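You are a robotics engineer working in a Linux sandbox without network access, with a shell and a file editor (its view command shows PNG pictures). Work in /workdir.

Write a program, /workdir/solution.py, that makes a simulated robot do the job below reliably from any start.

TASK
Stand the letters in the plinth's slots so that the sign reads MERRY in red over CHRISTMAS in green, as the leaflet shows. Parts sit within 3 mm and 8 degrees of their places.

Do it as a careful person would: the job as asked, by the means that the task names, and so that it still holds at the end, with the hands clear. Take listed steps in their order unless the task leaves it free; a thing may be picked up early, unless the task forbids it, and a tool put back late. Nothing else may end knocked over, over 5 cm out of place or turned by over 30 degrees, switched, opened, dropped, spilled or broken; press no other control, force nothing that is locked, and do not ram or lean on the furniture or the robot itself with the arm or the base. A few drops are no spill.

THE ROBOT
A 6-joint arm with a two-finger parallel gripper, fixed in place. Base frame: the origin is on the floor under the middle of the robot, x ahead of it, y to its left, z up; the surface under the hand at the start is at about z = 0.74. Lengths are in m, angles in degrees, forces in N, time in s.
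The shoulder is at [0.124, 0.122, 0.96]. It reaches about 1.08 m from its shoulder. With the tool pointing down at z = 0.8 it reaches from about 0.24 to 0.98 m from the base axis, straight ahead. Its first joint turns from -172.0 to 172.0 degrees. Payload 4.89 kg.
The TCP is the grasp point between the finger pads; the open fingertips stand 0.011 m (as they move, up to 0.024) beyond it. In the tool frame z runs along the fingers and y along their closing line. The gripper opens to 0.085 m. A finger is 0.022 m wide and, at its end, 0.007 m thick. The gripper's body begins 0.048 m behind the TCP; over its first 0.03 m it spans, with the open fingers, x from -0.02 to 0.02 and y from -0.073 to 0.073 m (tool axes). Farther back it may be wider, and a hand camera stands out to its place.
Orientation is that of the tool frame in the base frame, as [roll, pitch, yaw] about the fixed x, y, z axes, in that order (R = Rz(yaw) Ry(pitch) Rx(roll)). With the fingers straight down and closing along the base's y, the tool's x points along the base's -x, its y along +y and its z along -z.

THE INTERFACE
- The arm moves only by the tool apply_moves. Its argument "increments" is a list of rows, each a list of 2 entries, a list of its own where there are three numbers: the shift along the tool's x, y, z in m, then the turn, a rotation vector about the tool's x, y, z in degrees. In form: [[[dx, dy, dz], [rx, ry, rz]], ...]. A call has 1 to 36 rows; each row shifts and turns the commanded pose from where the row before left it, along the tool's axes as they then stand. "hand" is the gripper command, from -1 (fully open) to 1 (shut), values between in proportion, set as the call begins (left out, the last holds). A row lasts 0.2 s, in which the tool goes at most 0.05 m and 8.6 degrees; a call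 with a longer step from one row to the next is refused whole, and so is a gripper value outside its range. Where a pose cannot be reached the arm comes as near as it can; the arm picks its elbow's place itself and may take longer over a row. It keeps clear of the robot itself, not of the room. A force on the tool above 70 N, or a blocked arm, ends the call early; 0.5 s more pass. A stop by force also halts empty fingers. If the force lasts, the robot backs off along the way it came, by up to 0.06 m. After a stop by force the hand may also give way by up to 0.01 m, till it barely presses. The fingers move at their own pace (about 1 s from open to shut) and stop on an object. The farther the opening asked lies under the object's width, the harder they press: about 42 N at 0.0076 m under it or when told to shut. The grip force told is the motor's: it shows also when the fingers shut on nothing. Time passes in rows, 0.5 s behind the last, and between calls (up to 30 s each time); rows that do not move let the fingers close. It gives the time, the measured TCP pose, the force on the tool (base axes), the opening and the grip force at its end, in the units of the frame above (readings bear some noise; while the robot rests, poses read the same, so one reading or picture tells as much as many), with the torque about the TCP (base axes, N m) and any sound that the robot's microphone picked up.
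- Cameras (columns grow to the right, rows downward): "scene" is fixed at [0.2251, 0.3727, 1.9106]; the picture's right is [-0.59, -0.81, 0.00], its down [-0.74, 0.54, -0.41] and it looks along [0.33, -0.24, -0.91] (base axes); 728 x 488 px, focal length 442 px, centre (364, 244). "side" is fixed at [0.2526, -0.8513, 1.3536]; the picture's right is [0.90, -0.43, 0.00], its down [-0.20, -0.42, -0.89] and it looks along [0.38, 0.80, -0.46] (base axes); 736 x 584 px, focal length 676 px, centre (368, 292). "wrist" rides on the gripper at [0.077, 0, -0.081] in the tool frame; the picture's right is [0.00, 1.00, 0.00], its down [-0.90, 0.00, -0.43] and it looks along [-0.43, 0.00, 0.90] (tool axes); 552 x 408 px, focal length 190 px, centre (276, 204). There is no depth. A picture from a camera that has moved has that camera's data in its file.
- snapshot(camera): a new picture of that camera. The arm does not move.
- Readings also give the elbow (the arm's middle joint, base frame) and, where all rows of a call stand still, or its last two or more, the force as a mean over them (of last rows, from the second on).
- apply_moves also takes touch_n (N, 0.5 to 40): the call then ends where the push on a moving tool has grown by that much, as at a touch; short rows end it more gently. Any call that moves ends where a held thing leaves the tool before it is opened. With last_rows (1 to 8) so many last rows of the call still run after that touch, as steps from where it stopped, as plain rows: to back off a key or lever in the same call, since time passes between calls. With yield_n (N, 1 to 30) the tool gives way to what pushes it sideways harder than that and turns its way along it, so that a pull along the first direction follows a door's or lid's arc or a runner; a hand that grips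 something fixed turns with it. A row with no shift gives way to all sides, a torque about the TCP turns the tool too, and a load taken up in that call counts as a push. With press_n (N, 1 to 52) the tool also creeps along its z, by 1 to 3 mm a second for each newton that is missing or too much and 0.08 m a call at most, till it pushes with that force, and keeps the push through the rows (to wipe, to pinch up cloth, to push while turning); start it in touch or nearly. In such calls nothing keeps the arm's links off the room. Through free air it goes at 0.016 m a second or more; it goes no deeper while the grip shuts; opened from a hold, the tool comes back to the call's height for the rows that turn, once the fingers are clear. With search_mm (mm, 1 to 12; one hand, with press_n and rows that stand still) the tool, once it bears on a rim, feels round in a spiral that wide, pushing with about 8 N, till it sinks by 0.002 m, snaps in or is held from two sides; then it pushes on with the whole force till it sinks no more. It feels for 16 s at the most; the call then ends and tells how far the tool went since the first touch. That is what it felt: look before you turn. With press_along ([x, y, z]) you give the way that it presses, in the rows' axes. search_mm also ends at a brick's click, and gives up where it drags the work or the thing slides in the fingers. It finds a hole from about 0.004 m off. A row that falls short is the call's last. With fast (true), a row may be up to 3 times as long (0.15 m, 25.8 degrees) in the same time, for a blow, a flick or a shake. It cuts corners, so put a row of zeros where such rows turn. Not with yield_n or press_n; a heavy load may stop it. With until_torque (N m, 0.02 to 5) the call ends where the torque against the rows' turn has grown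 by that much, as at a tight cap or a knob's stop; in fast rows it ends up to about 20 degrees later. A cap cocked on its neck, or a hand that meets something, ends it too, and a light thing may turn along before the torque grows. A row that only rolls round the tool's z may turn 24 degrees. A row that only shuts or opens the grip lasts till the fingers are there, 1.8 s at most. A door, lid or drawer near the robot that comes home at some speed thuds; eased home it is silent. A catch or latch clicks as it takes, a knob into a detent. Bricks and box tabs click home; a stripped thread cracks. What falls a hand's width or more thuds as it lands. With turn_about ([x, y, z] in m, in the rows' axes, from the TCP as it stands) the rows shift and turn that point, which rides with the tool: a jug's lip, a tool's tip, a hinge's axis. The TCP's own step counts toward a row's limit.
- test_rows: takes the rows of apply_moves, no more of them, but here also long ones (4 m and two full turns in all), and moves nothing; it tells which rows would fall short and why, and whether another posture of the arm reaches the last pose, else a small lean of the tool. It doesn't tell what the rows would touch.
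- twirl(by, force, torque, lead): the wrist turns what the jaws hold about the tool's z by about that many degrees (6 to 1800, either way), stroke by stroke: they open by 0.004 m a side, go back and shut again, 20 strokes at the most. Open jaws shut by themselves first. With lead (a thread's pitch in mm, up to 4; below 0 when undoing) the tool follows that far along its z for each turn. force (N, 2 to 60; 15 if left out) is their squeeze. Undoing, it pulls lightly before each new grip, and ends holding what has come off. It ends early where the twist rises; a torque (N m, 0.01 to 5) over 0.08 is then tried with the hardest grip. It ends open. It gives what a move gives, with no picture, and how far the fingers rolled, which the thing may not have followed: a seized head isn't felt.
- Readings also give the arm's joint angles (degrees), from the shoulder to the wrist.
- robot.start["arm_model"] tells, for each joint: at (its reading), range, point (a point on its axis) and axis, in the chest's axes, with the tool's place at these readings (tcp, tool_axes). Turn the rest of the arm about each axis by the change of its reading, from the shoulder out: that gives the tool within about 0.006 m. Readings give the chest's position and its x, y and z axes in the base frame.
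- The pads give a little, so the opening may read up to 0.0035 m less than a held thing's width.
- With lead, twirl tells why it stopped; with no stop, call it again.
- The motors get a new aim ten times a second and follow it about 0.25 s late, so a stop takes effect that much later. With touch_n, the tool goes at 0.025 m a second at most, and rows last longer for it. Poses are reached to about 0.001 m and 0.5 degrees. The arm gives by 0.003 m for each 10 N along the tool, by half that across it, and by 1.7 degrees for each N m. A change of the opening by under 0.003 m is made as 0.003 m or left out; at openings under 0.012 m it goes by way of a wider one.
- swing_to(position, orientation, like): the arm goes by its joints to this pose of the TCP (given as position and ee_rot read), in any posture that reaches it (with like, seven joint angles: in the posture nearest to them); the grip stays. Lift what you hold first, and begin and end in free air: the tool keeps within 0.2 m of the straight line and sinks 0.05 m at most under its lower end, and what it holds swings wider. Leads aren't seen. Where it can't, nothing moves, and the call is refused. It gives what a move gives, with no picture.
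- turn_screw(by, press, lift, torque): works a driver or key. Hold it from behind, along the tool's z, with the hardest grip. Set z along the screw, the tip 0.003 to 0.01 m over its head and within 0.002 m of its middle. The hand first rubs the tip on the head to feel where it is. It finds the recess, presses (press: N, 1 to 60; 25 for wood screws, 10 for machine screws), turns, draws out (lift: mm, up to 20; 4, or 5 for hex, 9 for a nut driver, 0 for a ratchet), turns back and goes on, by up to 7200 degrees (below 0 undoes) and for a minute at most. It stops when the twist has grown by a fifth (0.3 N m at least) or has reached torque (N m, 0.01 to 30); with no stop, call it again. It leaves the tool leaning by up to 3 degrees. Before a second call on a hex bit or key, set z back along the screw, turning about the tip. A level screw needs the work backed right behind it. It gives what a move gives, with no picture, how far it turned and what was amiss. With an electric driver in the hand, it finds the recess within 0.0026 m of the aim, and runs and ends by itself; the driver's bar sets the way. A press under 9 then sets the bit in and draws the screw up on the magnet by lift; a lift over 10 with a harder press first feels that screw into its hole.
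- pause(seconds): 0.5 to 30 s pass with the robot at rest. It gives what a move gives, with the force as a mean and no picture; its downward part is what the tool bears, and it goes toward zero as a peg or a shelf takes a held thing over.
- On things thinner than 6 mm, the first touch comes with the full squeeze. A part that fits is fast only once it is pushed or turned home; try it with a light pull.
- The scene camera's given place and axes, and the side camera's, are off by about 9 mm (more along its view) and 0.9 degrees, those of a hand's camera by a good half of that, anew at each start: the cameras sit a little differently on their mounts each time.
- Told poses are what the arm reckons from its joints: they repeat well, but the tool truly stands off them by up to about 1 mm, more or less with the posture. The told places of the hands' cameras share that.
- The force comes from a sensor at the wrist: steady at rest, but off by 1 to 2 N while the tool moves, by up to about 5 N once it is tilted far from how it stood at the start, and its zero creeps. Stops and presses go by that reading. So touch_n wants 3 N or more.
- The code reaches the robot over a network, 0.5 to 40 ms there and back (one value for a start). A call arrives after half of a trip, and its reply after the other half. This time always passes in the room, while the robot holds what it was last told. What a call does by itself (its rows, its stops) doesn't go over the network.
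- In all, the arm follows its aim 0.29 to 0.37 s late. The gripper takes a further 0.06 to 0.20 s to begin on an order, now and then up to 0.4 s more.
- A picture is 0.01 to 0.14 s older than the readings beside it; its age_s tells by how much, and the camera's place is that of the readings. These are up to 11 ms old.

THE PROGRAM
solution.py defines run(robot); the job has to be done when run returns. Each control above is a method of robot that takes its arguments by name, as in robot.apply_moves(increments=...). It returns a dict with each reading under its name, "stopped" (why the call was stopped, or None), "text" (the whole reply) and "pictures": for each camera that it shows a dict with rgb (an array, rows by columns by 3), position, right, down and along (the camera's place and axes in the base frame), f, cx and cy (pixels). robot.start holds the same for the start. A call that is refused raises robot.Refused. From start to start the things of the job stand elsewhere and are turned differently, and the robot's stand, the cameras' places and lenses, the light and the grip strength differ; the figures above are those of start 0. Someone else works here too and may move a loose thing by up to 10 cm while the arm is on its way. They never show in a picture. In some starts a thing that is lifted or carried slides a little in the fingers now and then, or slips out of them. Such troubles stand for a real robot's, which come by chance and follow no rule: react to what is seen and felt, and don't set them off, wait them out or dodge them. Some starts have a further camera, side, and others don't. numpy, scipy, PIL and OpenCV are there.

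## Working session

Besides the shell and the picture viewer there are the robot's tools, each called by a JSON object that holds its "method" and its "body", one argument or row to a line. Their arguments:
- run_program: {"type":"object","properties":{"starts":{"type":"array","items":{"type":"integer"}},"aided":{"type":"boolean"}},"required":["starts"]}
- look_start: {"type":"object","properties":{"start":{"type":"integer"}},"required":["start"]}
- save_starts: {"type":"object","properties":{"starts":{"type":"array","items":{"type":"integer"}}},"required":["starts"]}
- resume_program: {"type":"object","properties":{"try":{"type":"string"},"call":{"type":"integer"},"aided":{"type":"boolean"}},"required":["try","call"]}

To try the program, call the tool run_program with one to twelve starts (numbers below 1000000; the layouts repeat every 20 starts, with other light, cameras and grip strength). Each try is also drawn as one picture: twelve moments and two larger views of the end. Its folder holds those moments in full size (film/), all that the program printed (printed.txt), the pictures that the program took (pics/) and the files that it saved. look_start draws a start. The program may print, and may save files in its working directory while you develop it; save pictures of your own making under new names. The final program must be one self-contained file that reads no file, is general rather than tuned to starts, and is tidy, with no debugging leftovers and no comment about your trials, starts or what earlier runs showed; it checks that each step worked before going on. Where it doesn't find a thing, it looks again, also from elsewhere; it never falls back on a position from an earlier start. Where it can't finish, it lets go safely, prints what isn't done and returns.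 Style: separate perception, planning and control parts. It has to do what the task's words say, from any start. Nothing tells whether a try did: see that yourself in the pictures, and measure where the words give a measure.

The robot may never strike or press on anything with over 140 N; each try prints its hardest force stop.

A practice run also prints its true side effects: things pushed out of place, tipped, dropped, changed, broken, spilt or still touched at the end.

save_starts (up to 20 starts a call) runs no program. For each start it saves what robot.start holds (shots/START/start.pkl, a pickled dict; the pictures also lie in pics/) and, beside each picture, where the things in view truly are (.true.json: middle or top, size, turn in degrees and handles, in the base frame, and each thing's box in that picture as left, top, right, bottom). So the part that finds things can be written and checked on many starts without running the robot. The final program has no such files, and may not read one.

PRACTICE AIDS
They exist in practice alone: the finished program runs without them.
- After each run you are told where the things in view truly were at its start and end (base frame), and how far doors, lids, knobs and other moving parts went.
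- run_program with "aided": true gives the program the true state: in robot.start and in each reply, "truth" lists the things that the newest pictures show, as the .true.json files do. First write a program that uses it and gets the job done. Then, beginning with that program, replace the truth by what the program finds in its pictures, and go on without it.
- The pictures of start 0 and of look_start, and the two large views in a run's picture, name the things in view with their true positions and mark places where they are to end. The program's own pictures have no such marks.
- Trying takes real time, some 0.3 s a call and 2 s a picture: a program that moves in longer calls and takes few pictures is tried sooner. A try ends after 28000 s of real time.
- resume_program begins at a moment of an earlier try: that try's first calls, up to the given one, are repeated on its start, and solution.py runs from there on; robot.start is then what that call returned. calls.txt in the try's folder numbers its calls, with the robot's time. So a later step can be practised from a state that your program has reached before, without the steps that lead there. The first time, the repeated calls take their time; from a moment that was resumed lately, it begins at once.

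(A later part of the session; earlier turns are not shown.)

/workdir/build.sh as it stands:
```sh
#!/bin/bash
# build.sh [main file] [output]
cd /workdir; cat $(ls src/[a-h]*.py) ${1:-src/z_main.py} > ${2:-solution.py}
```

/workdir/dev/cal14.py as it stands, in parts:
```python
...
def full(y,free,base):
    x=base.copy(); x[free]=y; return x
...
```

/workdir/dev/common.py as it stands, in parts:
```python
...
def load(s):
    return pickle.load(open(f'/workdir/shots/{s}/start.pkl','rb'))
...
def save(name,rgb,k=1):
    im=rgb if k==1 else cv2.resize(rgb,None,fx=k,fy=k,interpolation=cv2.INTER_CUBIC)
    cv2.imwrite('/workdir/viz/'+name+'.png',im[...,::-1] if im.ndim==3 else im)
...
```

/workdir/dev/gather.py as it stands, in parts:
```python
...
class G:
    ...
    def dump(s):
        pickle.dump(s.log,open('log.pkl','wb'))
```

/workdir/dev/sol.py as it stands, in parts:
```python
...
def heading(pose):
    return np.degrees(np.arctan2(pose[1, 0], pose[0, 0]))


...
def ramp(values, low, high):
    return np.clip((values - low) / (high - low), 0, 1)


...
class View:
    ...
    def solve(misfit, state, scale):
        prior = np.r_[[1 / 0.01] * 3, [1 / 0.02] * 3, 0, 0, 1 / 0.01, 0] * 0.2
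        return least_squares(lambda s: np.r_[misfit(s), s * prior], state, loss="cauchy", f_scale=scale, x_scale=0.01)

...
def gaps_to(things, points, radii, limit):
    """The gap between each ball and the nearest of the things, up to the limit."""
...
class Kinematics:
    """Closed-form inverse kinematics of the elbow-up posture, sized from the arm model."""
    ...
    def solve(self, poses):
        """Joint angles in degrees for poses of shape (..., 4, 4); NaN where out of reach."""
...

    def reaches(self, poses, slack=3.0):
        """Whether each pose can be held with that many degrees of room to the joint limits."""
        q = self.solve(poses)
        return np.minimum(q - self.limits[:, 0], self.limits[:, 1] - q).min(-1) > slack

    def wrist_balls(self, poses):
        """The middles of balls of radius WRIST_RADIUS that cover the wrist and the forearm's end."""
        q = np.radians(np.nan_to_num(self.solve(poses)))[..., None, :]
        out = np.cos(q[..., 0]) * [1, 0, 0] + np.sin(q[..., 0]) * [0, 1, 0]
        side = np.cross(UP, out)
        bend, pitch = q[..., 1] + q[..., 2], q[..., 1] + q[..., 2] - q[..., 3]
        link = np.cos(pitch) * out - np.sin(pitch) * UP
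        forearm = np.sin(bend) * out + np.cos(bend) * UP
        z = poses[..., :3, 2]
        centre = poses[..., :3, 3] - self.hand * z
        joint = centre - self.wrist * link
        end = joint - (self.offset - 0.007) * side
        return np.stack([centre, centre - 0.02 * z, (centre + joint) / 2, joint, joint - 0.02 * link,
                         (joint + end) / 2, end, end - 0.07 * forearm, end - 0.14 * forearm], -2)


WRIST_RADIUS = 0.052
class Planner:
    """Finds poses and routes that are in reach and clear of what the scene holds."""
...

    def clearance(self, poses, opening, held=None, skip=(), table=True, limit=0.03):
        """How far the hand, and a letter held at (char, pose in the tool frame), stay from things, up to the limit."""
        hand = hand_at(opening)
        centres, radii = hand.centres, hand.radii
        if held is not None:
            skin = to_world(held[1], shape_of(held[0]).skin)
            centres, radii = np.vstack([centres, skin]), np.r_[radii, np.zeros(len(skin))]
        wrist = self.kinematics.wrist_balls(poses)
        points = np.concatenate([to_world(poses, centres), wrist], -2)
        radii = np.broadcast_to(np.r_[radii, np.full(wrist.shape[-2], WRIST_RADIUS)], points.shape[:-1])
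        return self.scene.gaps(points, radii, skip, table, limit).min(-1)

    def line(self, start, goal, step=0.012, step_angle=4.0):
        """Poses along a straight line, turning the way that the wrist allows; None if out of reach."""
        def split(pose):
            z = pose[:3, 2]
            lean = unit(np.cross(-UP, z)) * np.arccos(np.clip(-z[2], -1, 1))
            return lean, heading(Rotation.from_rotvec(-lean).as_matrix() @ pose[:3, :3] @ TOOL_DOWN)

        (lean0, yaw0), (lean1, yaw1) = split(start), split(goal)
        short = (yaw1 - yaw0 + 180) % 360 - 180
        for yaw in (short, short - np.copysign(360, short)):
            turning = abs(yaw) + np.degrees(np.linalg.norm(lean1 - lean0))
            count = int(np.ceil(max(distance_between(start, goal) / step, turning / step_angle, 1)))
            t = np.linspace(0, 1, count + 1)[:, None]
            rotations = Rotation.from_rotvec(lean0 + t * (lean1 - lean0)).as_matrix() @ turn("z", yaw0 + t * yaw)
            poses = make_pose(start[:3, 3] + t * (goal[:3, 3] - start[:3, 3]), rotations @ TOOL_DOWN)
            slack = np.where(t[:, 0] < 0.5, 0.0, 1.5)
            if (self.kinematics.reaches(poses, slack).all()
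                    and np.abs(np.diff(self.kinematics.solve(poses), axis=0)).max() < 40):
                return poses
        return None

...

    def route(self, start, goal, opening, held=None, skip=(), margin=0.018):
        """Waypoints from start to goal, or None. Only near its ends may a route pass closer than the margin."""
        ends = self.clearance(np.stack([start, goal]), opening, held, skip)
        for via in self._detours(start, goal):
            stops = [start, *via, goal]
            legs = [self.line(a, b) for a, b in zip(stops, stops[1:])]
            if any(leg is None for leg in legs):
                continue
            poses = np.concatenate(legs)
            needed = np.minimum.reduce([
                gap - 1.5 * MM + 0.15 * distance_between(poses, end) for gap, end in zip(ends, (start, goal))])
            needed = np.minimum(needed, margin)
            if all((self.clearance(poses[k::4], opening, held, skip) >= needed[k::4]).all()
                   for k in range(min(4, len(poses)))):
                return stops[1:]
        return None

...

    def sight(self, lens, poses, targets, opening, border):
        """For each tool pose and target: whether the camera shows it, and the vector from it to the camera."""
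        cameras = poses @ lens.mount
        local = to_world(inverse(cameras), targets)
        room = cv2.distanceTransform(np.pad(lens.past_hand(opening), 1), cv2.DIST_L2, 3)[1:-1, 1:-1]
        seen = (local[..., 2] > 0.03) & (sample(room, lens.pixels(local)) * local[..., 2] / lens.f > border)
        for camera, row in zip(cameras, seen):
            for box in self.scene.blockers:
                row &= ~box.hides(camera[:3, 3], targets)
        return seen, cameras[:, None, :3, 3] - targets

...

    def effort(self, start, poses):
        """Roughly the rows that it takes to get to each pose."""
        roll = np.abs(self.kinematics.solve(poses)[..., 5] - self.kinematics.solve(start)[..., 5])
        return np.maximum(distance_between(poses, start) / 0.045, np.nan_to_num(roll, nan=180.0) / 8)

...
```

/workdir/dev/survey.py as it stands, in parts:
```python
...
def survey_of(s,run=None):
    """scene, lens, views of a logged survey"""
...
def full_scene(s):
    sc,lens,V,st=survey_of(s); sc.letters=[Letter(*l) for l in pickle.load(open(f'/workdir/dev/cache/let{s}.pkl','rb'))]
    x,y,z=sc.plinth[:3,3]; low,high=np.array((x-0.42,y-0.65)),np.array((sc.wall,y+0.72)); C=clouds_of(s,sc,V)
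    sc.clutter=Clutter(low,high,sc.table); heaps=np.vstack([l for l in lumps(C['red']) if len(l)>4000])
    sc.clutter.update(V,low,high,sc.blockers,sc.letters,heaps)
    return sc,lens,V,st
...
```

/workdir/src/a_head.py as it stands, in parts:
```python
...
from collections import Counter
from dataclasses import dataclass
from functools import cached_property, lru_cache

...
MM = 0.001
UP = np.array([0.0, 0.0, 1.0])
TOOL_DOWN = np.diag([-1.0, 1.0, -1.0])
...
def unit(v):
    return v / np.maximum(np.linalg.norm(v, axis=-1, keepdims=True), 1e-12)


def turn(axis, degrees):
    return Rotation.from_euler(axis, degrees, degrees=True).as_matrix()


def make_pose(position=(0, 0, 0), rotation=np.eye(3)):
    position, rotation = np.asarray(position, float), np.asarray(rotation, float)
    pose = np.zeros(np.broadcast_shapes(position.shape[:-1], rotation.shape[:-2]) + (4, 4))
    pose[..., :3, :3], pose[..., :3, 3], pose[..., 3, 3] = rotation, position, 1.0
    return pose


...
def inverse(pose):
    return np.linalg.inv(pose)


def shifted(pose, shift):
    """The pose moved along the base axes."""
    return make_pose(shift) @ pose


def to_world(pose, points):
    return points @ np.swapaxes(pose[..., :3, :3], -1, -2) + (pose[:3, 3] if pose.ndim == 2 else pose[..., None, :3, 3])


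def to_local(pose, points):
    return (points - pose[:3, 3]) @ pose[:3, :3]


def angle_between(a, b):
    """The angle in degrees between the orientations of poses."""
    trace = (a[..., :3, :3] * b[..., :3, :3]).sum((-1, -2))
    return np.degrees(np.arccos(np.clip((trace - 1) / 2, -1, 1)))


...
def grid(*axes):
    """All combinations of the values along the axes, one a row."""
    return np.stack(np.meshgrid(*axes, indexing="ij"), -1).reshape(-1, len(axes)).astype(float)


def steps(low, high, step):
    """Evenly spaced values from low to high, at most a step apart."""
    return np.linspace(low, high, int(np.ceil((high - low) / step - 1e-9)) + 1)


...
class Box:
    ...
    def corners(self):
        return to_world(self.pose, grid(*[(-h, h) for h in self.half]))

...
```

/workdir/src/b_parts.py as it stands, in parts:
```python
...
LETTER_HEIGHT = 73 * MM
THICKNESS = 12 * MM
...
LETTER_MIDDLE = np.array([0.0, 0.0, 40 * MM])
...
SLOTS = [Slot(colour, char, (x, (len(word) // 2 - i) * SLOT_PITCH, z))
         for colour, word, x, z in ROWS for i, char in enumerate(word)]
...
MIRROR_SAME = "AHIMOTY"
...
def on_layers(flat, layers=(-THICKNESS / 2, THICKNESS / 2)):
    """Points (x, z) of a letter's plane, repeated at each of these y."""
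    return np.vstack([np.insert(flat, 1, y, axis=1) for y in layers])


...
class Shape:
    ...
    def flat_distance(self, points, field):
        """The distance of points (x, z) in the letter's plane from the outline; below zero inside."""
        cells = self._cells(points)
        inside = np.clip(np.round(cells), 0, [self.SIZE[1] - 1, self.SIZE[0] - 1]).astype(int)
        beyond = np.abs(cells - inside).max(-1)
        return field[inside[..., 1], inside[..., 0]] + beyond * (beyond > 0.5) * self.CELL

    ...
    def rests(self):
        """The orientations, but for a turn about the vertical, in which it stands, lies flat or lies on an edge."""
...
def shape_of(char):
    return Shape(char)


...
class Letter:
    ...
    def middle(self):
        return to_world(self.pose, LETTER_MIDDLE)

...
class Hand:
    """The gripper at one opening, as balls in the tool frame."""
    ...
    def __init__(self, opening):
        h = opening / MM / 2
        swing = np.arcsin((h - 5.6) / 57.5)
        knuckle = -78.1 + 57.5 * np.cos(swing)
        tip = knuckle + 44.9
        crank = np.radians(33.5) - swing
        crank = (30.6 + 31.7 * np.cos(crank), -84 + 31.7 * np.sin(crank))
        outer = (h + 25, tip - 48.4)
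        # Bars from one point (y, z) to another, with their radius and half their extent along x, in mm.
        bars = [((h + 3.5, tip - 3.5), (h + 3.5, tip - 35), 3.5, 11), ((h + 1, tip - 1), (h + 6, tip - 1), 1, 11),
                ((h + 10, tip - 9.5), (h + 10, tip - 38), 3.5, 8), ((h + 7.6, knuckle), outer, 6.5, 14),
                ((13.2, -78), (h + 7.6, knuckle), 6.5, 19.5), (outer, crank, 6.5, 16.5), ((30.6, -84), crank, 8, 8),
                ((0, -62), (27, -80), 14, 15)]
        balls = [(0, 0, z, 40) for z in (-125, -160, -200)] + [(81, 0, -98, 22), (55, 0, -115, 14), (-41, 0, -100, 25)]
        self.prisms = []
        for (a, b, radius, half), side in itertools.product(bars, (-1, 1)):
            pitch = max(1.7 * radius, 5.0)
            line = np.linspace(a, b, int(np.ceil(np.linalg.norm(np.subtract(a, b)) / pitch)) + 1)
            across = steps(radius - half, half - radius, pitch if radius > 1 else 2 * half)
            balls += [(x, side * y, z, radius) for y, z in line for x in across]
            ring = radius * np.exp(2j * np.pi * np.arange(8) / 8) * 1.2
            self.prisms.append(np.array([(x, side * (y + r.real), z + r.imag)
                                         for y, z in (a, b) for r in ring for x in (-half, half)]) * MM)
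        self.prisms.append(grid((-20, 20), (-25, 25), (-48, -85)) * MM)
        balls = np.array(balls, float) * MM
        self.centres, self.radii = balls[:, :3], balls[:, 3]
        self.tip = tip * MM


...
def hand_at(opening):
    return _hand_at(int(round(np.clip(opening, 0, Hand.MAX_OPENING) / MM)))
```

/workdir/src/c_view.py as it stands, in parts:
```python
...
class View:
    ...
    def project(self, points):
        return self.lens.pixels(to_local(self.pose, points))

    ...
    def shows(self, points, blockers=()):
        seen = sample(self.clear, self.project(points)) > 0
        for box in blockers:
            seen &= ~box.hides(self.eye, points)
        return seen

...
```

View /workdir/viz/a.png

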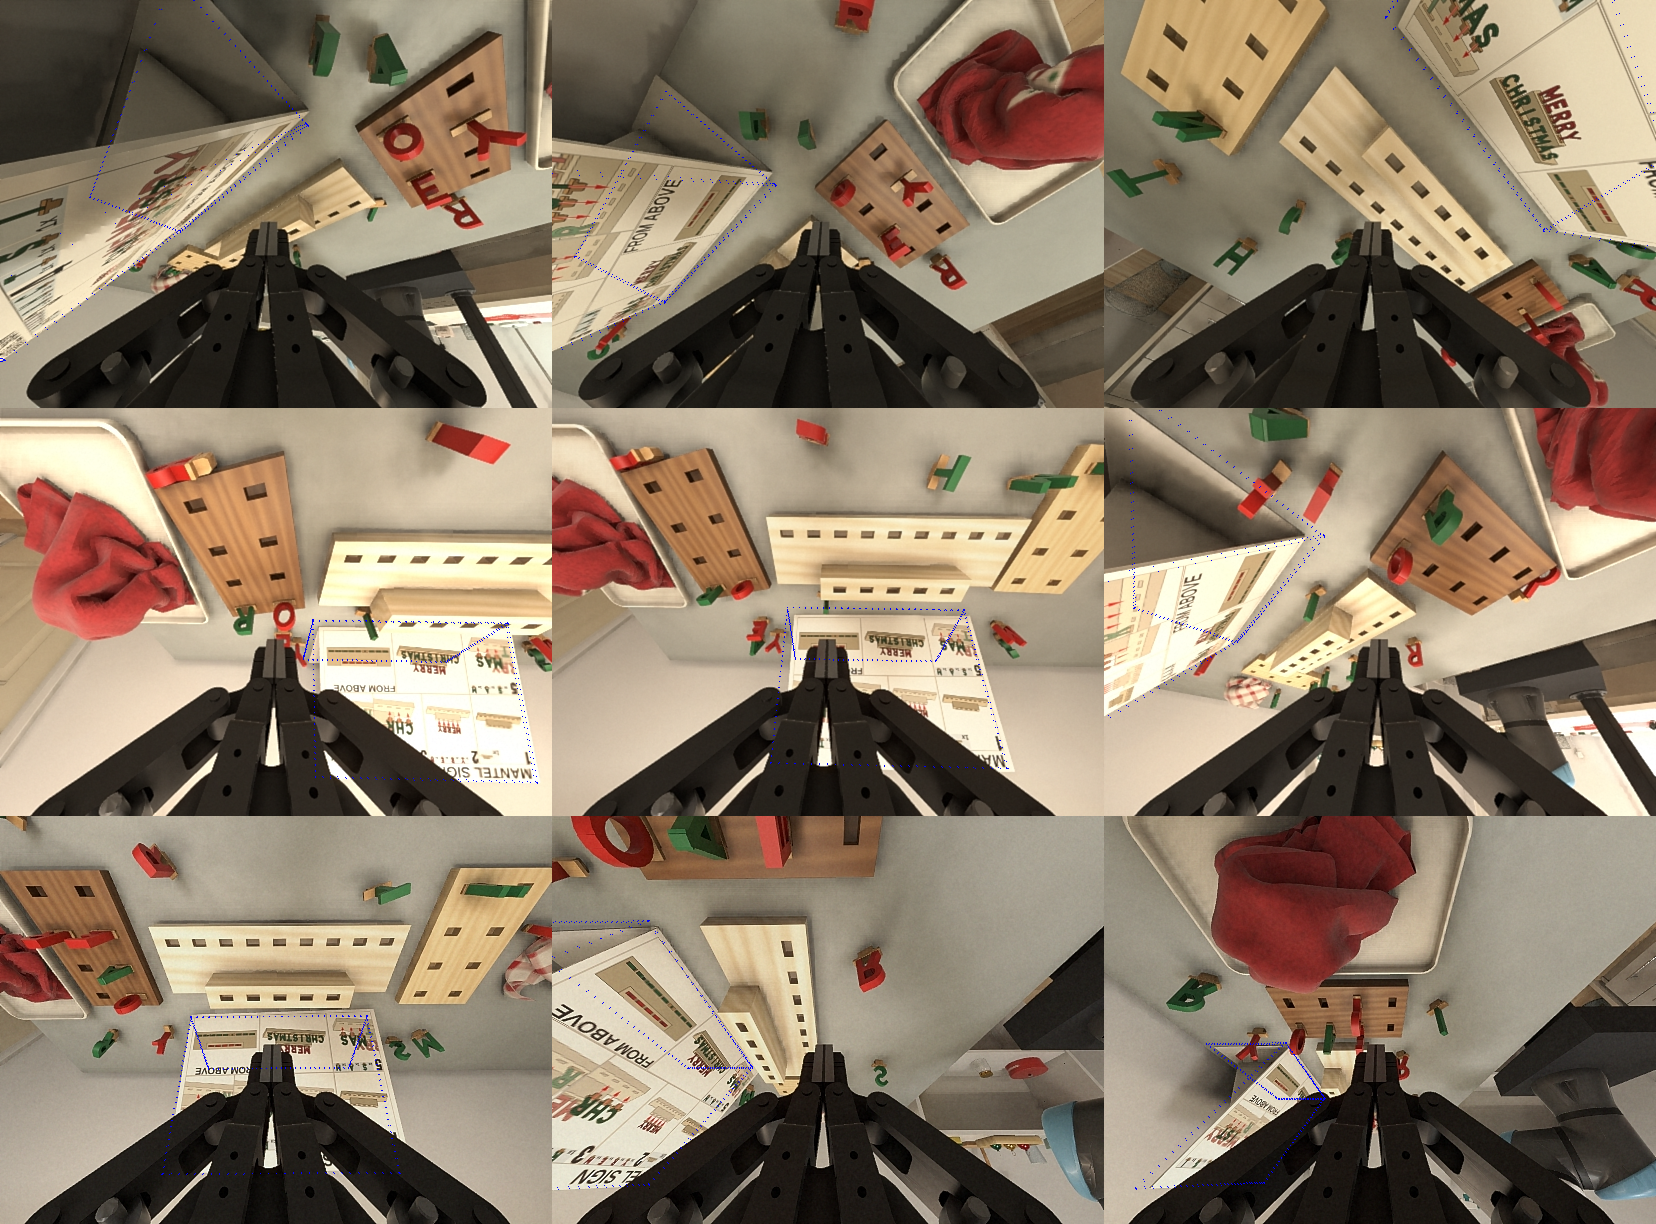

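```bash
cd /workdir && python - <<'EOF'
p='src/e_plan.py'; s=open(p).read()
old=s[s.index("    def reaches(self"):s.index("    def wrist_balls")]
s=s.replace(old,'''    def slack(self, poses):
        """The degrees of room to the nearest joint limit at each pose; below zero where out of reach."""
        q = self.solve(poses)
        return np.nan_to_num(np.minimum(q - self.limits[:, 0], self.limits[:, 1] - q).min(-1), nan=-90.0)

    def reaches(self, poses, slack=3.0):
        return self.slack(poses) > slack

''')
old=s[s.index("    def clearance(self"):s.index("    def line(self")]
s=s.replace(old,'''    def clearance(self, poses, opening, held=None, things=None, limit=0.03):
        """How far the hand, and the points that it holds (tool frame), stay from the things, up to the limit.

        The things are those of the scene and the table, unless others are given.
        """
        hand = hand_at(opening)
        centres, radii = hand.centres, hand.radii
        if held is not None:
            centres, radii = np.vstack([centres, held]), np.r_[radii, np.zeros(len(held))]
        wrist = self.kinematics.wrist_balls(poses)
        points = np.concatenate([to_world(poses, centres), wrist], -2)
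        radii = np.r_[radii, np.full(wrist.shape[-2], WRIST_RADIUS)]
        gaps = gaps_to(self.scene.things if things is None else things, points, radii, limit)
        if things is None:
            gaps = np.minimum(gaps, points[..., 2] - radii - self.scene.table)
        return gaps.min(-1)

''')
s=s.replace("def route(self, start, goal, opening, held=None, skip=(), margin=0.018):","def route(self, start, goal, opening, held=None, margin=0.018):")
s=s.replace("np.stack([start, goal]), opening, held, skip)","np.stack([start, goal]), opening, held)").replace("poses[k::4], opening, held, skip)","poses[k::4], opening, held)")
s=s.replace('''    def effort(self''','''    def close_views(self, lens, letter, count, start):
        """Up to count tool poses that show the letter's faces from near by and from different sides."""
        places = letter.middle * [1, 1, 0] + grid(*[np.arange(-0.2, 0.21, 0.04)] * 2,
                                                  self.scene.table + np.array([0.125, 0.16, 0.2]))
        rotations = np.array([turn("z", yaw) @ TOOL_DOWN @ turn("y", tilt)
                              for yaw in range(-150, 181, 30) for tilt in (-45, -25, 0, 25)])
        poses = make_pose(places[:, None], rotations).reshape(-1, 4, 4)
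        poses = poses[self.kinematics.reaches(poses, 8.0)]
        seen, rays = self.sight(lens, poses, letter.corners, 0.0, 0.012, blocked=False)
        poses, rays = poses[seen.all(1)], rays[seen.all(1)].mean(1)
        distance, rays = np.linalg.norm(rays, axis=1), unit(rays)
        worth = (0.25 + np.abs(rays @ letter.pose[:3, 1]) ** 2) * np.minimum(0.17 / distance, 1) ** 1.5 * (rays[:, 2] > 0.4)
        things = [thing for thing in self.scene.things if thing is not letter]
        chosen = [start]
        for _ in range(count):
            order = np.argsort(-worth / (1 + self.effort(chosen[-1], poses) / 60))
            for part in np.array_split(order, len(order) // 60 + 1):
                lines = letter.middle + rays[part, None] * steps(0.025, 0.15, 0.01)[:, None]
                good = (self.clearance(poses[part], 0.0) > 0.02) & (gaps_to(things, lines, 0.0, 0.02).min(1) > 0.012)
                if good.any():
                    best = part[good.argmax()]
                    chosen.append(poses[best])
                    worth *= 1 - 0.9 * ramp(rays @ rays[best], 0.5, 0.95)
                    break
        return chosen[1:]

    def effort(self''')
s=s.replace("def sight(self, lens, poses, targets, opening, border):","def sight(self, lens, poses, targets, opening, border, blocked=True):")
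s=s.replace("for camera, row in zip(cameras, seen):","for camera, row in zip(cameras, seen) if blocked else ():")
open(p,'w').write(s)
EOF
cat > src/f_grasp.py <<'EOF'


# ======================================================================================
# Planning: grasps and transfers
# ======================================================================================

# Pairs of opposite edges by which a letter can be pinched: middle x and z, width (mm), and whether they close along z.
BAR_PINCH = (0, 16.5, 40, False)
END_PINCH = (0, 36.5, 73, True)
PINCHES = {
    "E": [(0.6, 67, 30.8, False)],
    "H": [(0, z, 32.6, False) for z in (35, 48, 62)],
    "I": [(0, z, 8, False) for z in (33, 48, 62)],
    "M": [(0, z, 38, False) for z in (35, 48, 62)],
    "R": [(0.2, 57, 31.5, False)],
    "T": [(0, 34, 8, False), (0, 50, 8, False), (0, 69, 35, False)],
    "Y": [(0, 31, 8, False)],
}


@dataclass
class Grasp:
    pose: np.ndarray  # of the tool, in the letter's frame
    width: float
    by_faces: bool
    cost: float


def face_grasps(shape):
    flat = grid(steps(-20 * MM, 20 * MM, 2 * MM), steps(0, LETTER_HEIGHT, 2 * MM))
    face = on_layers(flat[shape.flat_distance(flat, shape.solid_field) < -0.5 * MM], (0.0,))
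    tip = hand_at(THICKNESS).tip
    for lean, x, z in grid(range(-135, 136, 15), (-0.018, -0.009, 0, 0.009, 0.018), steps(0.03, 0.078, 0.008)):
        pose = make_pose((x, 0, z), turn("y", lean) @ TOOL_DOWN)
        under = to_local(pose, face)[:, ::2]
        under = under[(np.abs(under[:, 0]) < Hand.PAD_HALF) & (np.abs(under[:, 1] - tip + 0.019) < 0.018)]
        if len(under) >= 20:
            spread = np.linalg.norm(under - under.mean(0), axis=1).mean()
            off_middle = np.linalg.norm(under.mean(0) - [0, tip - 0.018])
            cost = 120 * max(0.011 - spread, 0) + max(1 - len(under) / 60, 0) + 30 * off_middle + 12 * abs(z - 0.06)
            yield Grasp(pose, THICKNESS, True, cost)


def edge_grasps(char):
    for x, z, width, endwise in [BAR_PINCH] + PINCHES.get(char, []) + [END_PINCH] * (char != "Y"):
        tip = hand_at(width * MM).tip
        for lean, depth, side in grid(range(-180, 180, 15), (0.004, 0.008, 0.014), (-0.006, 0, 0.006)):
            rotation = turn("y", 90 * endwise) @ turn("x", lean) @ turn("z", 90) @ TOOL_DOWN
            pose = make_pose(np.array([x, 0, z]) * MM - rotation @ [side, 0, tip - depth], rotation)
            yield Grasp(pose, width * MM, False, 1 + endwise + 60 * (0.014 - depth) + 40 * abs(side) + (width < 10) * 0.3)


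@lru_cache(None)
def grasps_of(char):
    """The ways to grip the letter in which only the pads touch it, each with the camera on either side."""
    shape, grasps = shape_of(char), []
    for grasp in [*face_grasps(shape), *edge_grasps(char)]:
        hand = hand_at(grasp.width + 2 * MM)
        for pose in (grasp.pose, grasp.pose @ make_pose(rotation=turn("z", 180))):
            gaps = shape.distance(to_world(pose, hand.centres)) - hand.radii
            if (gaps > np.where(hand.is_pad, 0, 1.5 * MM)).all():
                grasps.append(replace(grasp, pose=pose))
    return grasps


@dataclass
class Access:
    """How the open hand gets to a grasp, or away from it."""
    tool: np.ndarray
    outside: np.ndarray
    opening: float
    cost: float


@dataclass
class Transfer:
    letter: Letter
    grasp: Grasp
    take: Access
    leave: Access
    slot: Slot = None

    @property
    def goal(self):
        """The pose in which the letter is to be left."""
        return self.leave.tool @ inverse(self.grasp.pose)


class TransferPlanner:
    """Chooses how to grip a letter and where to put it."""

    LIFT = 0.03

    def __init__(self, planner):
        self.planner, self.scene, self.kinematics = planner, planner.scene, planner.kinematics

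    def _strain(self, tools):
        """A cost for tool poses that lean or are near the joints' limits; infinite if they can't be held."""
        slack = np.minimum(self.kinematics.slack(tools), self.kinematics.slack(shifted(tools, self.LIFT * UP)))
        lean = np.degrees(np.arccos(np.clip(-tools[:, 2, 2], -1, 1)))
        return np.where((slack > 2) & (lean < 76), (lean / 45) ** 2 + lean / 45 + np.maximum(1 - slack / 15, 0), np.inf)

    def access(self, letter, grasp, things, margin):
        """The best way for the hand into or out of the grasp on a letter at rest, or None."""
        tool, best = letter.pose @ grasp.pose, None
        lowest = max(letter.corners[:, 2].min() - 0.004 * (letter.tilt > 45) * False, self.scene.table)
        gripping = self.planner.clearance(tool, grasp.width, things=things)
        if gripping < margin or hand_at(grasp.width).lowest(tool) < lowest + 1.5 * MM:
            return None
        for spare, back in itertools.product((0.018, 0.011, 0.007), (unit(UP - tool[:3, 2]), -tool[:3, 2], UP)):
            opening = min(grasp.width + spare, Hand.MAX_OPENING)
            way = shifted(tool, steps(0, 0.09, 0.006)[:, None] * back)
            own = self.planner.clearance(way, opening, things=[letter])
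            way = way[:(own > 0.01).argmax() + 1 if own[-1] > 0.01 else None]
            if own.min() > 0.3 * spare and self.kinematics.reaches(way, 2.0).all():
                gap = min(self.planner.clearance(way, opening, things=things).min(), gripping)
                cost = 3 * max(1 - gap / 0.012, 0) ** 2 + 30 * (0.018 - spare)
                if gap >= margin and (best is None or cost < best.cost):
                    best = Access(tool, way[-1], opening, cost)
                if best is not None and best.cost < 30 * (0.018 - spare) + 0.2:
                    break
        return best

    def _lifts_freely(self, letter, grasp, things, margin):
        way = shifted(letter.pose, steps(0, self.LIFT, 0.006)[:, None] * UP)
        gaps = gaps_to([thing for thing in things if isinstance(thing, Letter)],
                       to_world(way, letter.shape.skin), 0.0, 0.01).min(1)
        return (gaps.min() >= min(gaps[0] - MM, margin)
                and self.planner.clearance(way @ grasp.pose, grasp.width, things=things).min() >= margin)

    def _best(self, letter, goals, grasps, things, margin, slot=None):
        """The cheapest transfer to one of the goals (pose, cost), or None."""
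        poses = np.array([grasp.pose for grasp in grasps])
        costs = np.array([grasp.cost for grasp in grasps]) + self._strain(letter.pose @ poses)
        usable = np.flatnonzero(np.isfinite(costs))
        for width in {grasps[i].width for i in usable}:
            same = usable[[grasps[i].width == width for i in usable]]
            costs[same[self.planner.clearance(letter.pose @ poses[same], width, things=things) < margin]] = np.inf
        usable = np.flatnonzero(np.isfinite(costs))
        totals = np.array([costs[usable] + self._strain(goal @ poses[usable]) + cost for goal, cost in goals])
        takes, best, least = {}, None, np.inf
        for j, i in zip(*np.unravel_index(np.argsort(totals, axis=None), totals.shape)):
            grasp = grasps[usable[i]]
            if totals[j, i] >= least - 0.15:
                break
            if i not in takes:
                takes[i] = self._lifts_freely(letter, grasp, things, margin) and self.access(letter, grasp, things, margin)
            if takes[i] and totals[j, i] + takes[i].cost < least - 0.15:
                leave = self.access(replace(letter, pose=goals[j][0]), grasp, things, max(margin, 2 * MM))
                if leave and totals[j, i] + takes[i].cost + 0.5 * leave.cost < least:
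                    best, least = Transfer(letter, grasp, takes[i], leave, slot), totals[j, i] + takes[i].cost + 0.5 * leave.cost
        return best

    def into_slot(self, letter, slot, things, margin):
        seat = slot.seat(self.scene.plinth)
        goals = [(seat, 0.0)] + [(seat @ make_pose(rotation=turn("z", 180)), 0.0)] * (letter.char in MIRROR_SAME)
        grasps = [grasp for grasp in grasps_of(letter.char) if grasp.by_faces and grasp.cost < 2]
        return self._best(letter, goals, grasps, things, margin, slot)

    def free_spots(self, things, count=3):
        """Places on the bare table, within easy reach, that have most room around them."""
        spots = grid(steps(0.34, 0.62, 0.02), steps(-0.45, 0.7, 0.02), [self.scene.table])
        spots = spots[self.scene.clutter.room(spots) > 0.06]
        room = gaps_to(things, spots + 0.02 * UP, 0.0, 0.12)
        reach = np.linalg.norm((spots - self.kinematics.base)[:, :2], axis=1)
        worth = room - 0.3 * np.maximum(np.abs(reach - 0.47) - 0.08, 0) - 0.01 * np.abs(spots[:, 1] - self.scene.plinth[1, 3])
        chosen = []
        while len(chosen) < count and (room > 0.06).any():
            chosen.append(spots[np.where(room > 0.06, worth, -1).argmax()])
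            room = room * (np.linalg.norm(spots - chosen[-1], axis=1) > 0.1)
        return chosen

    def onto_table(self, letter, rests, things, margin, grasps=None):
        """A transfer that leaves the letter on a free spot, in one of these resting orientations."""
        goals = []
        for (k, spot), rest, yaw in itertools.product(enumerate(self.free_spots(things)), rests, range(0, 360, 30)):
            rotation = turn("z", yaw) @ rest
            place = spot - rotation @ LETTER_MIDDLE * [1, 1, 0] - (letter.shape.skin @ rotation[2]).min() * UP
            goals.append((make_pose(place, rotation), 0.3 * k + 0.1 * angle_between(letter.pose, rotation) / 90))
        return self._best(letter, goals, grasps or grasps_of(letter.char), things, margin) if goals else None
EOF
python - <<'EOF'
p='/workdir/src/b_parts.py'; s=open(p).read()
s=s.replace('''        self.tip = tip * MM
''','''        self.is_pad = (np.abs(balls[:, 1]) - self.radii < opening / 2 + 0.1 * MM) & (balls[:, 2] > (tip - 38) * MM)
        self.tip = tip * MM

    def lowest(self, pose):
        return (to_world(pose, self.centres)[:, 2] - self.radii).min()
''')
open(p,'w').write(s)
p='/workdir/src/a_head.py'; s=open(p).read()
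s=s.replace("from dataclasses import dataclass\n","from dataclasses import dataclass, replace\n")
open(p,'w').write(s)
p='/workdir/src/f_grasp.py'; s=open(p).read()
s=s.replace("letter.corners[:, 2].min() - 0.004 * (letter.tilt > 45) * False","to_world(letter.pose, letter.shape.skin)[:, 2].min()")
open(p,'w').write(s)
EOF
./build.sh /dev/null dev/sol.py; cd dev; cat > t5.py <<'EOF'
from survey import *
def lean(t): return np.degrees(np.arccos(np.clip(-t[2,2],-1,1)))
def descr(tr): return f"{'F' if tr.grasp.by_faces else 'E%d'%(tr.grasp.width/MM)} lean {lean(tr.take.tool):.0f}/{lean(tr.leave.tool):.0f} c{tr.grasp.cost:.1f},{tr.take.cost:.1f},{tr.leave.cost:.1f}"
if __name__=='__main__':
  for s in map(int,sys.argv[1:]):
    f=f'cache/scene{s}.pkl'
    if not os.path.exists(f):
        sc,lens,V,st=full_scene(s); pickle.dump(sc,open(f,'wb'))
    sc=pickle.load(open(f,'rb')); P=Planner(Kinematics(load(s)),sc); TP=TransferPlanner(P); t=time.time(); out=[]
    for slot in SLOTS:
        L=[l for l in sc.letters if (l.colour,l.char)==(slot.colour,slot.char) and not l.slot][0]
        things=[x for x in sc.things if x is not L]
        tr=TP.into_slot(L,slot,things,0.003)
        if tr is None:
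            tr=TP.onto_table(L,L.shape.rests[:1],things,0.003) or TP.onto_table(L,L.shape.rests[:1],things,0.0); out.append(f'{L}: stage '+(descr(tr) if tr else 'NONE'))
        elif lean(tr.take.tool)>1 or tr.take.cost>0.8: out.append(f'{L}: '+descr(tr))
        L.slot=slot; L.pose=slot.seat(sc.plinth)
    print(s,f'{time.time()-t:.0f}s',' | '.join(out),flush=True)
EOF
export OMP_NUM_THREADS=1 OPENBLAS_NUM_THREADS=1; (python t5.py 0 1 2 3 4 5 6 7 8 9 > o1.txt 2>&1 &  python t5.py 10 11 12 13 14 15 16 17 18 19 > o2.txt 2>&1; wait); cat o1.txt o2.txt
```

```text
0 5s green R: F lean 15/15 c0.3,0.0,0.8 | green I: stage NONE | green M: stage E38 lean 22/60 c1.4,0.0,0.0
1 5s green C: F lean 15/15 c0.2,0.0,0.0 | green H: stage E32 lean 25/60 c1.8,0.0,0.0
2 3s 
3 5s red M: F lean 45/45 c0.1,0.0,0.0 | green H: F lean 0/0 c0.3,0.9,0.0 | green A: F lean 15/15 c1.0,0.0,0.8
4 4s red R: stage NONE | green I: F lean 30/30 c1.8,0.6,0.6 | green S: F lean 15/15 c0.3,0.0,0.7
5 3s green C: F lean 45/45 c0.6,0.0,0.0 | green S: stage NONE
6 5s green H: F lean 30/30 c0.2,0.0,0.3 | green R: stage F lean 19/75 c0.7,0.0,0.0 | green A: F lean 15/15 c0.8,1.1,0.0
7 6s red M: F lean 15/15 c0.2,0.0,0.0 | red E: F lean 15/15 c0.1,0.0,0.6 | green C: F lean 15/15 c0.3,0.0,0.0 | green M: F lean 15/15 c0.4,0.3,0.3
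8 4s 
9 5s red R: F lean 30/30 c1.4,0.6,1.6
10 7s green S: F lean 15/15 c1.3,0.9,0.1
11 4s green R: stage F lean 51/45 c0.1,0.0,0.0
12 4s red E: F lean 15/15 c0.1,0.0,0.6 | green I: stage NONE | green T: F lean 15/15 c0.5,0.0,0.6
13 4s red E: stage NONE | green C: F lean 30/30 c0.6,0.0,0.0 | green S: stage NONE
14 6s green R: F lean 0/0 c1.1,1.7,0.1
15 4s 
16 4s red R: stage NONE | red Y: F lean 30/30 c0.3,0.0,0.0 | green I: F lean 15/15 c0.3,0.0,1.6 | green S: F lean 15/15 c0.3,0.0,0.7
17 4s green R: stage E31 lean 15/15 c1.0,0.0,0.0 | green S: F lean 30/30 c0.2,0.0,1.7 | green S: F lean 15/15 c0.5,0.5,0.0
18 5s green H: stage E32 lean 30/30 c1.0,0.6,0.0 | green A: stage NONE
19 3s red E: stage NONE | green T: stage E35 lean 30/30 c1.0,0.0,0.0 | green A: stage NONE
```

```bash
cd /workdir/dev; cat > t6.py <<'EOF'
from t5 import *
from patchview import strip
rows=[]
for s,name,k in [(0,'green I',0),(4,'red R',None),(5,'green S',None),(12,'green I',0),(13,'red E',0),(13,'green S',None),(16,'red R',None),(18,'green A',0),(19,'red E',0),(19,'green A',0)]:
    sc=pickle.load(open(f'cache/scene{s}.pkl','rb')); P=Planner(Kinematics(load(s)),sc); TP=TransferPlanner(P)
    L=max([l for l in sc.letters if str(l)==name],key=lambda l:l.tilt+np.linalg.norm(l.middle[:2]))
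    G=grasps_of(L.char); tools=L.pose@np.array([g.pose for g in G]); ok=np.isfinite(TP._strain(tools))
    ok&=np.array([hand_at(g.width).lowest(t)>to_world(L.pose,L.shape.skin)[:,2].min()+0.0015 for g,t in zip(G,tools)]); idx=np.flatnonzero(ok)
    things=[x for x in sc.things if x is not L]; nol=[x for x in things if not isinstance(x,Letter)]
    c=np.array([P.clearance(tools[i],G[i].width,things=things) for i in idx]); acc=[i for i in idx[c>0] if TP.access(L,G[i],things,0)]
    up=[np.round(np.degrees(np.arccos(-G[i].pose[2,2]))) for i in acc]
    print(s,L,L.middle.round(3),'tilt',round(L.tilt),'z',L.pose[:3,2].round(2),len(G),'reach',len(idx),'clear',(c>0).sum(),'access',len(acc),'min angle',min(up,default=None),'lifts',sum(TP._lifts_freely(L,G[i],things,0) for i in acc),'no letters:',TP.onto_table(L,L.shape.rests[:1],nol,0.001) is not None,'any rest',TP.onto_table(L,L.shape.rests[1:],things,0.001) is not None, 'spots',len(TP.free_spots(things)))
    if L.tilt>10:
        sc2,lens,V,st=survey_of(s); ps=sorted([v for v in V if v.shows(L.corners,sc.blockers).all()],key=lambda v:np.linalg.norm(v.eye-L.middle))[:4]
        rows.append(np.hstack([cv2.resize(cv2.getRectSubPix(v.rgb,(120,120),tuple(map(float,v.project(L.middle)))),(205,205),interpolation=cv2.INTER_CUBIC) for v in ps]))
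save('a',np.vstack([np.hstack(rows[i:i+2]) for i in range(0,8,2)]))
EOF
python t6.py
```

```text
0 green I [ 0.524 -0.134  0.747] tilt 90 z [-0.8  0.6  0. ] 2532 reach 17 clear 14 access 14 min angle 90.0 lifts 14 no letters: False any rest True spots 3
4 red R [ 0.502 -0.183  0.759] tilt 93 z [ 0.23 -0.97 -0.05] 2408 reach 266 clear 0 access 0 min angle None lifts 0 no letters: False any rest False spots 3
5 green S [0.883 0.522 0.78 ] tilt 0 z [0. 0. 1.] 1982 reach 217 clear 3 access 0 min angle None lifts 0 no letters: False any rest False spots 3
12 green I [ 0.73  -0.228  0.748] tilt 90 z [ 1.    0.01 -0.  ] 2532 reach 28 clear 8 access 6 min angle 90.0 lifts 6 no letters: False any rest True spots 3
13 red E [ 0.876 -0.088  0.759] tilt 95 z [ 0.72  0.69 -0.08] 2294 reach 141 clear 4 access 4 min angle 90.0 lifts 4 no letters: False any rest True spots 3
13 green S [0.95  0.424 0.782] tilt 0 z [-0. -0.  1.] 1982 reach 216 clear 0 access 0 min angle None lifts 0 no letters: False any rest False spots 3
16 red R [ 0.531 -0.12   0.748] tilt 90 z [-0.94  0.35  0.  ] 2408 reach 18 clear 18 access 18 min angle 90.0 lifts 18 no letters: False any rest True spots 3
18 green A [ 0.883 -0.185  0.747] tilt 90 z [ 0.48 -0.88  0.  ] 1904 reach 12 clear 10 access 10 min angle 90.0 lifts 10 no letters: False any rest True spots 3
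19 red E [ 0.559 -0.09   0.759] tilt 95 z [-0.98 -0.2  -0.09] 2294 reach 208 clear 49 access 49 min angle 90.0 lifts 49 no letters: True any rest True spots 3
19 green A [ 0.862 -0.169  0.754] tilt 106 z [ 0.85 -0.46 -0.27] 1904 reach 16 clear 13 access 13 min angle 90.0 lifts 13 no letters: False any rest True spots 3
```

View /workdir/viz/a.png

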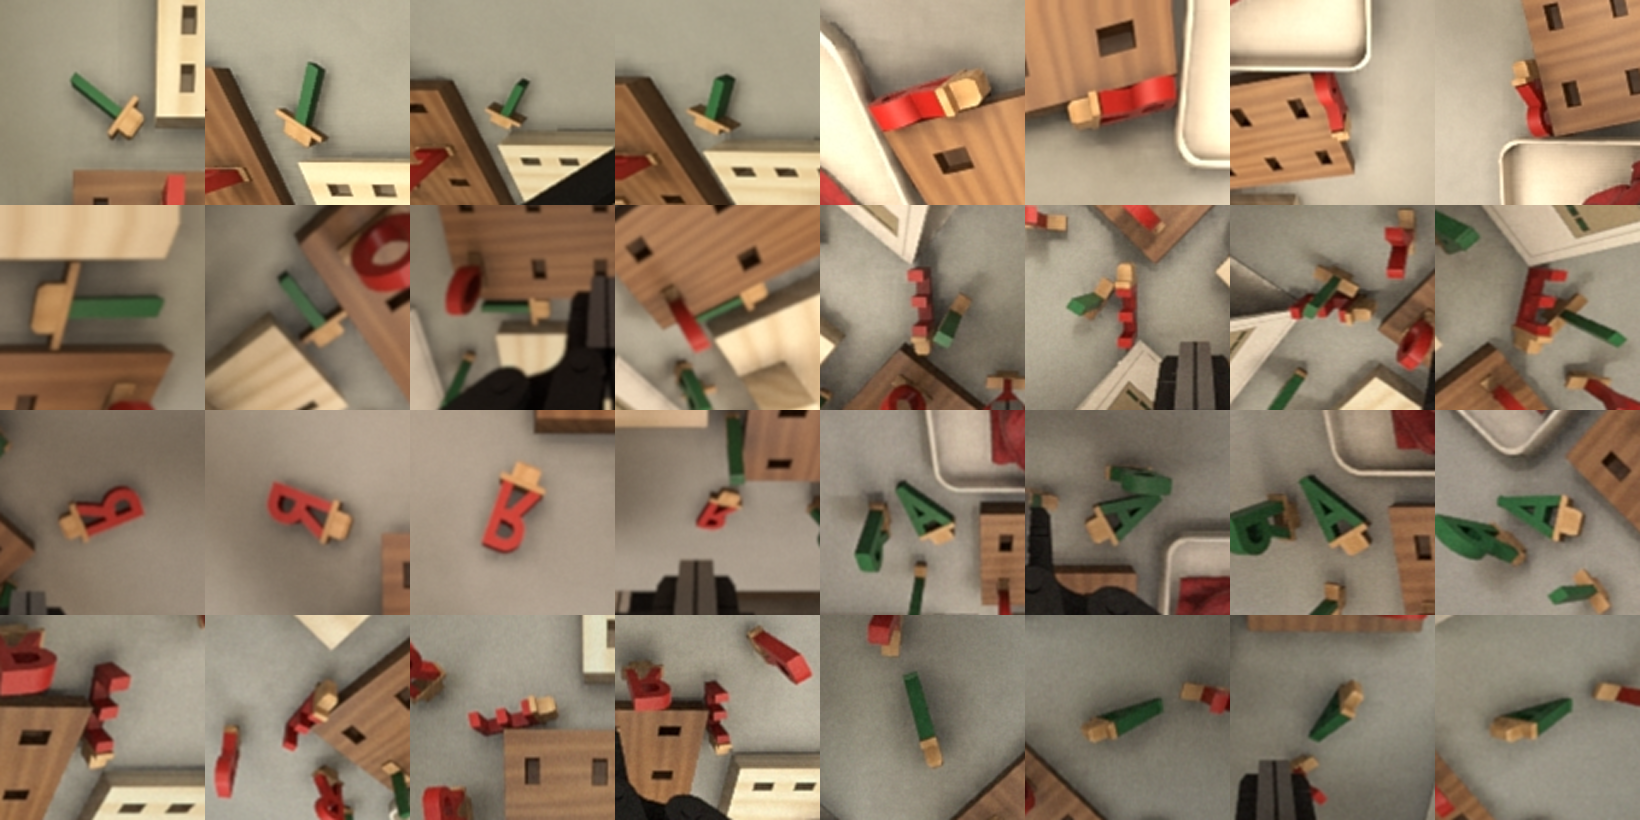

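```bash
cd /workdir && python - <<'EOF'
p='src/f_grasp.py'; s=open(p).read()
old=s[s.index("# Pairs of opposite edges"):s.index("@lru_cache(None)\ndef grasps_of")]
new='''# Pairs of opposite edges by which a letter can be pinched, in mm: the x and z of the middle between them,
# their distance and their length.
BAR_PINCH = (0, 16.5, 40, 5)
END_PINCH = (0, 36.5, 73, 16)
PINCHES = {
    "E": [(0.6, 69, 30.8, 8)],
    "H": [(0, 48, 32.6, 50)],
    "I": [(0, 48, 8, 50)],
    "M": [(0, 48, 38, 50)],
    "R": [(0.2, 57, 31.5, 8)],
    "T": [(0, 42, 8, 40), (0, 69, 35, 8)],
    "Y": [(0, 31, 8, 22)],
}


@dataclass
class Grasp:
    pose: np.ndarray  # of the tool, in the letter's frame
    width: float
    by_faces: bool
    cost: float


def covered(surface, rotation, fingertip):
    """Those points of a surface that lie under the pad, as offsets across it and back from its tip."""
    under = ((surface - fingertip) @ rotation)[:, ::2] * [1, -1]
    return under[(np.abs(under[:, 0]) < Hand.PAD_HALF - 0.5 * MM) & (under[:, 1] > 0.5 * MM) & (under[:, 1] < Hand.PAD_LENGTH)]


def tool_pose(rotation, fingertip, width):
    return make_pose(fingertip - hand_at(width).tip * rotation[:, 2], rotation)


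def face_grasps(shape):
    flat = grid(steps(-20 * MM, 20 * MM, 2 * MM), steps(0, LETTER_HEIGHT, 2 * MM))
    face = on_layers(flat[shape.flat_distance(flat, shape.solid_field) < -0.5 * MM], (0.0,))
    for lean in range(-135, 136, 15):
        rotation = turn("y", lean) @ TOOL_DOWN
        for tip in grid(steps(-0.018, 0.018, 0.006), [0], steps(0.017, 0.059, 0.007)):
            under = covered(face, rotation, tip)
            if len(under) >= 16:
                spread = np.linalg.norm(under - under.mean(0), axis=1).mean()
                off_middle = np.linalg.norm(under.mean(0) - [0, 0.018])
                cost = 120 * max(0.011 - spread, 0) + max(1 - len(under) / 60, 0) + 30 * off_middle
                yield Grasp(tool_pose(rotation, tip, THICKNESS), THICKNESS, True, cost + 12 * abs(tip[2] - 0.038))


def edge_grasps(char):
    for pinch in [BAR_PINCH] + PINCHES.get(char, []) + [END_PINCH] * (char != "Y"):
        x, z, width, length = np.array(pinch) * MM
        frame = make_pose((x, 0, z), turn("y", 90 * (pinch is END_PINCH)))
        edge = grid([0], steps(-5.5 * MM, 5.5 * MM, MM), steps((MM - length) / 2, (length - MM) / 2, MM))
        stations = steps(-length / 2 + 0.012, length / 2 - 0.012, 0.013) if length > 0.03 else [0.0]
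        for lean in range(-180, 180, 15):
            rotation = turn("x", lean) @ turn("z", 90) @ TOOL_DOWN
            # The fingertip's leading corner goes just short of the far face, or else well beyond the edge.
            across, ahead = rotation[:, 0], rotation[:, 2]
            through = np.sign(ahead[1] + 1e-9)
            corner = Hand.PAD_HALF * across * np.sign(across[1] * through) * (abs(across[1]) > 0.01)
            tips = [np.array([0, 3.8 * MM * through, along]) - corner for along in np.arange(-12, 13, 3) * MM]
            tips += [0.012 * ahead, 0.006 * ahead]
            for station, options in itertools.product(stations, (tips[:-2], tips[-2:-1], tips[-1:])):
                tip = max(options, key=lambda t: len(covered(edge, rotation, t + station * UP))) + station * UP
                area = len(covered(edge, rotation, tip))
                if area >= 22:
                    cost = 1 + (pinch is END_PINCH) + 0.8 * max(1 - area / 100, 0) + 0.3 * (width < 0.01)
                    yield Grasp(frame @ tool_pose(rotation, tip, width), width, False, cost)


'''
s=s.replace(old,new); open(p,'w').write(s)
EOF
./build.sh /dev/null dev/sol.py; cd dev
export OMP_NUM_THREADS=1 OPENBLAS_NUM_THREADS=1; (python t5.py 0 1 3 4 5 6 9 10 11  > o1.txt 2>&1 &  python t5.py 12 13 14 16 17 18 19 > o2.txt 2>&1; wait); cat o1.txt o2.txt
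cat > t7.py <<'EOF'
from t5 import *
for s,name in [(5,'green S'),(13,'green S')]:
    sc=pickle.load(open(f'cache/scene{s}.pkl','rb')); P=Planner(Kinematics(load(s)),sc); TP=TransferPlanner(P)
    L=max([l for l in sc.letters if str(l)==name],key=lambda l:l.tilt+np.linalg.norm(l.middle[:2]))
    G=grasps_of(L.char); tools=L.pose@np.array([g.pose for g in G]); idx=np.flatnonzero(np.isfinite(TP._strain(tools)))
    print(s,L.middle,heading(L.pose),sc.leaflet[:3,3],sc.wall,len(idx),{(round(lean(tools[i])),G[i].by_faces) for i in idx})
    for k,x in enumerate(sc.things):
        if x is L: continue
        c=np.array([P.clearance(tools[i],G[i].width,things=[x]) for i in idx])
        if c.min()<0.003: print('  ',k,x if isinstance(x,Letter) else type(x).__name__,(c<0.003).sum(),c.max().round(4))
EOF
python t7.py
```

```text
0 6s green I: stage E8 lean 45/45 c1.4,0.0,0.0 | green M: stage E38 lean 22/60 c1.0,0.0,0.0
1 7s green C: F lean 15/15 c0.2,0.0,0.0 | green H: stage E32 lean 25/60 c1.0,0.0,0.0
3 7s red M: F lean 45/45 c0.0,0.0,0.0 | green A: F lean 15/15 c0.5,0.0,0.4
4 6s red R: stage F lean 33/60 c2.2,1.1,0.0 | green I: F lean 15/15 c2.0,1.1,0.3 | green S: F lean 15/15 c0.2,0.0,0.9
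5 5s green C: F lean 45/45 c0.5,0.0,0.1 | green S: stage F lean 30/30 c2.3,2.8,0.0
6 8s green H: F lean 30/30 c0.3,0.0,0.0 | green R: stage F lean 19/75 c0.3,0.0,0.0 | green A: F lean 15/15 c1.0,0.9,0.0
9 8s red R: F lean 30/30 c1.1,1.2,0.2
10 7s green S: F lean 15/15 c0.6,1.8,0.0
11 6s green R: F lean 51/45 c1.0,0.0,1.0
12 8s red E: F lean 15/15 c0.2,0.0,0.1 | green I: stage NONE | green T: F lean 15/15 c0.4,0.0,0.5
13 6s red E: stage NONE | green C: F lean 30/30 c0.6,0.0,0.0 | green S: stage NONE
14 8s green R: F lean 0/0 c1.3,1.3,0.0
16 6s red R: stage E31 lean 30/60 c1.3,0.0,0.0 | red Y: F lean 30/30 c0.2,0.0,0.0 | green I: F lean 15/15 c0.5,0.0,1.3 | green S: F lean 15/15 c0.2,0.0,0.9
17 7s green R: stage E31 lean 15/15 c1.0,0.0,0.0 | green S: F lean 30/30 c0.1,0.0,1.7 | green S: F lean 15/15 c0.6,0.3,0.0
18 7s green H: stage E32 lean 30/30 c1.0,0.8,0.0 | green A: stage NONE
19 4s red E: stage F lean 35/60 c2.2,0.9,0.2 | green T: stage E40 lean 15/15 c1.5,0.0,0.0 | green A: stage NONE
5 [0.8829 0.522  0.7801] 36.91862965687826 [0.8254 0.2603 0.7397] 1.028448343959845 315 {(45, True), (30, True), (60, True), (15, True), (75, True)}
   0 Box 84 0.03
   1 Box 115 0.03
   2 Box 313 0.0034
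   6 Box 28 0.03
   16 green M 171 0.03
   23 Clutter 8 0.03
13 [0.9501 0.4236 0.7817] -136.993868223822 [0.8846 0.1522 0.7406] 1.0948391426019328 314 {(45, True), (30, True), (60, True), (15, True), (75, True)}
   0 Box 118 0.03
   1 Box 144 0.03
   2 Box 314 0.0017
   3 Box 20 0.03
   6 Box 96 0.0262
   17 green S 182 0.03
   23 Clutter 60 0.03
```

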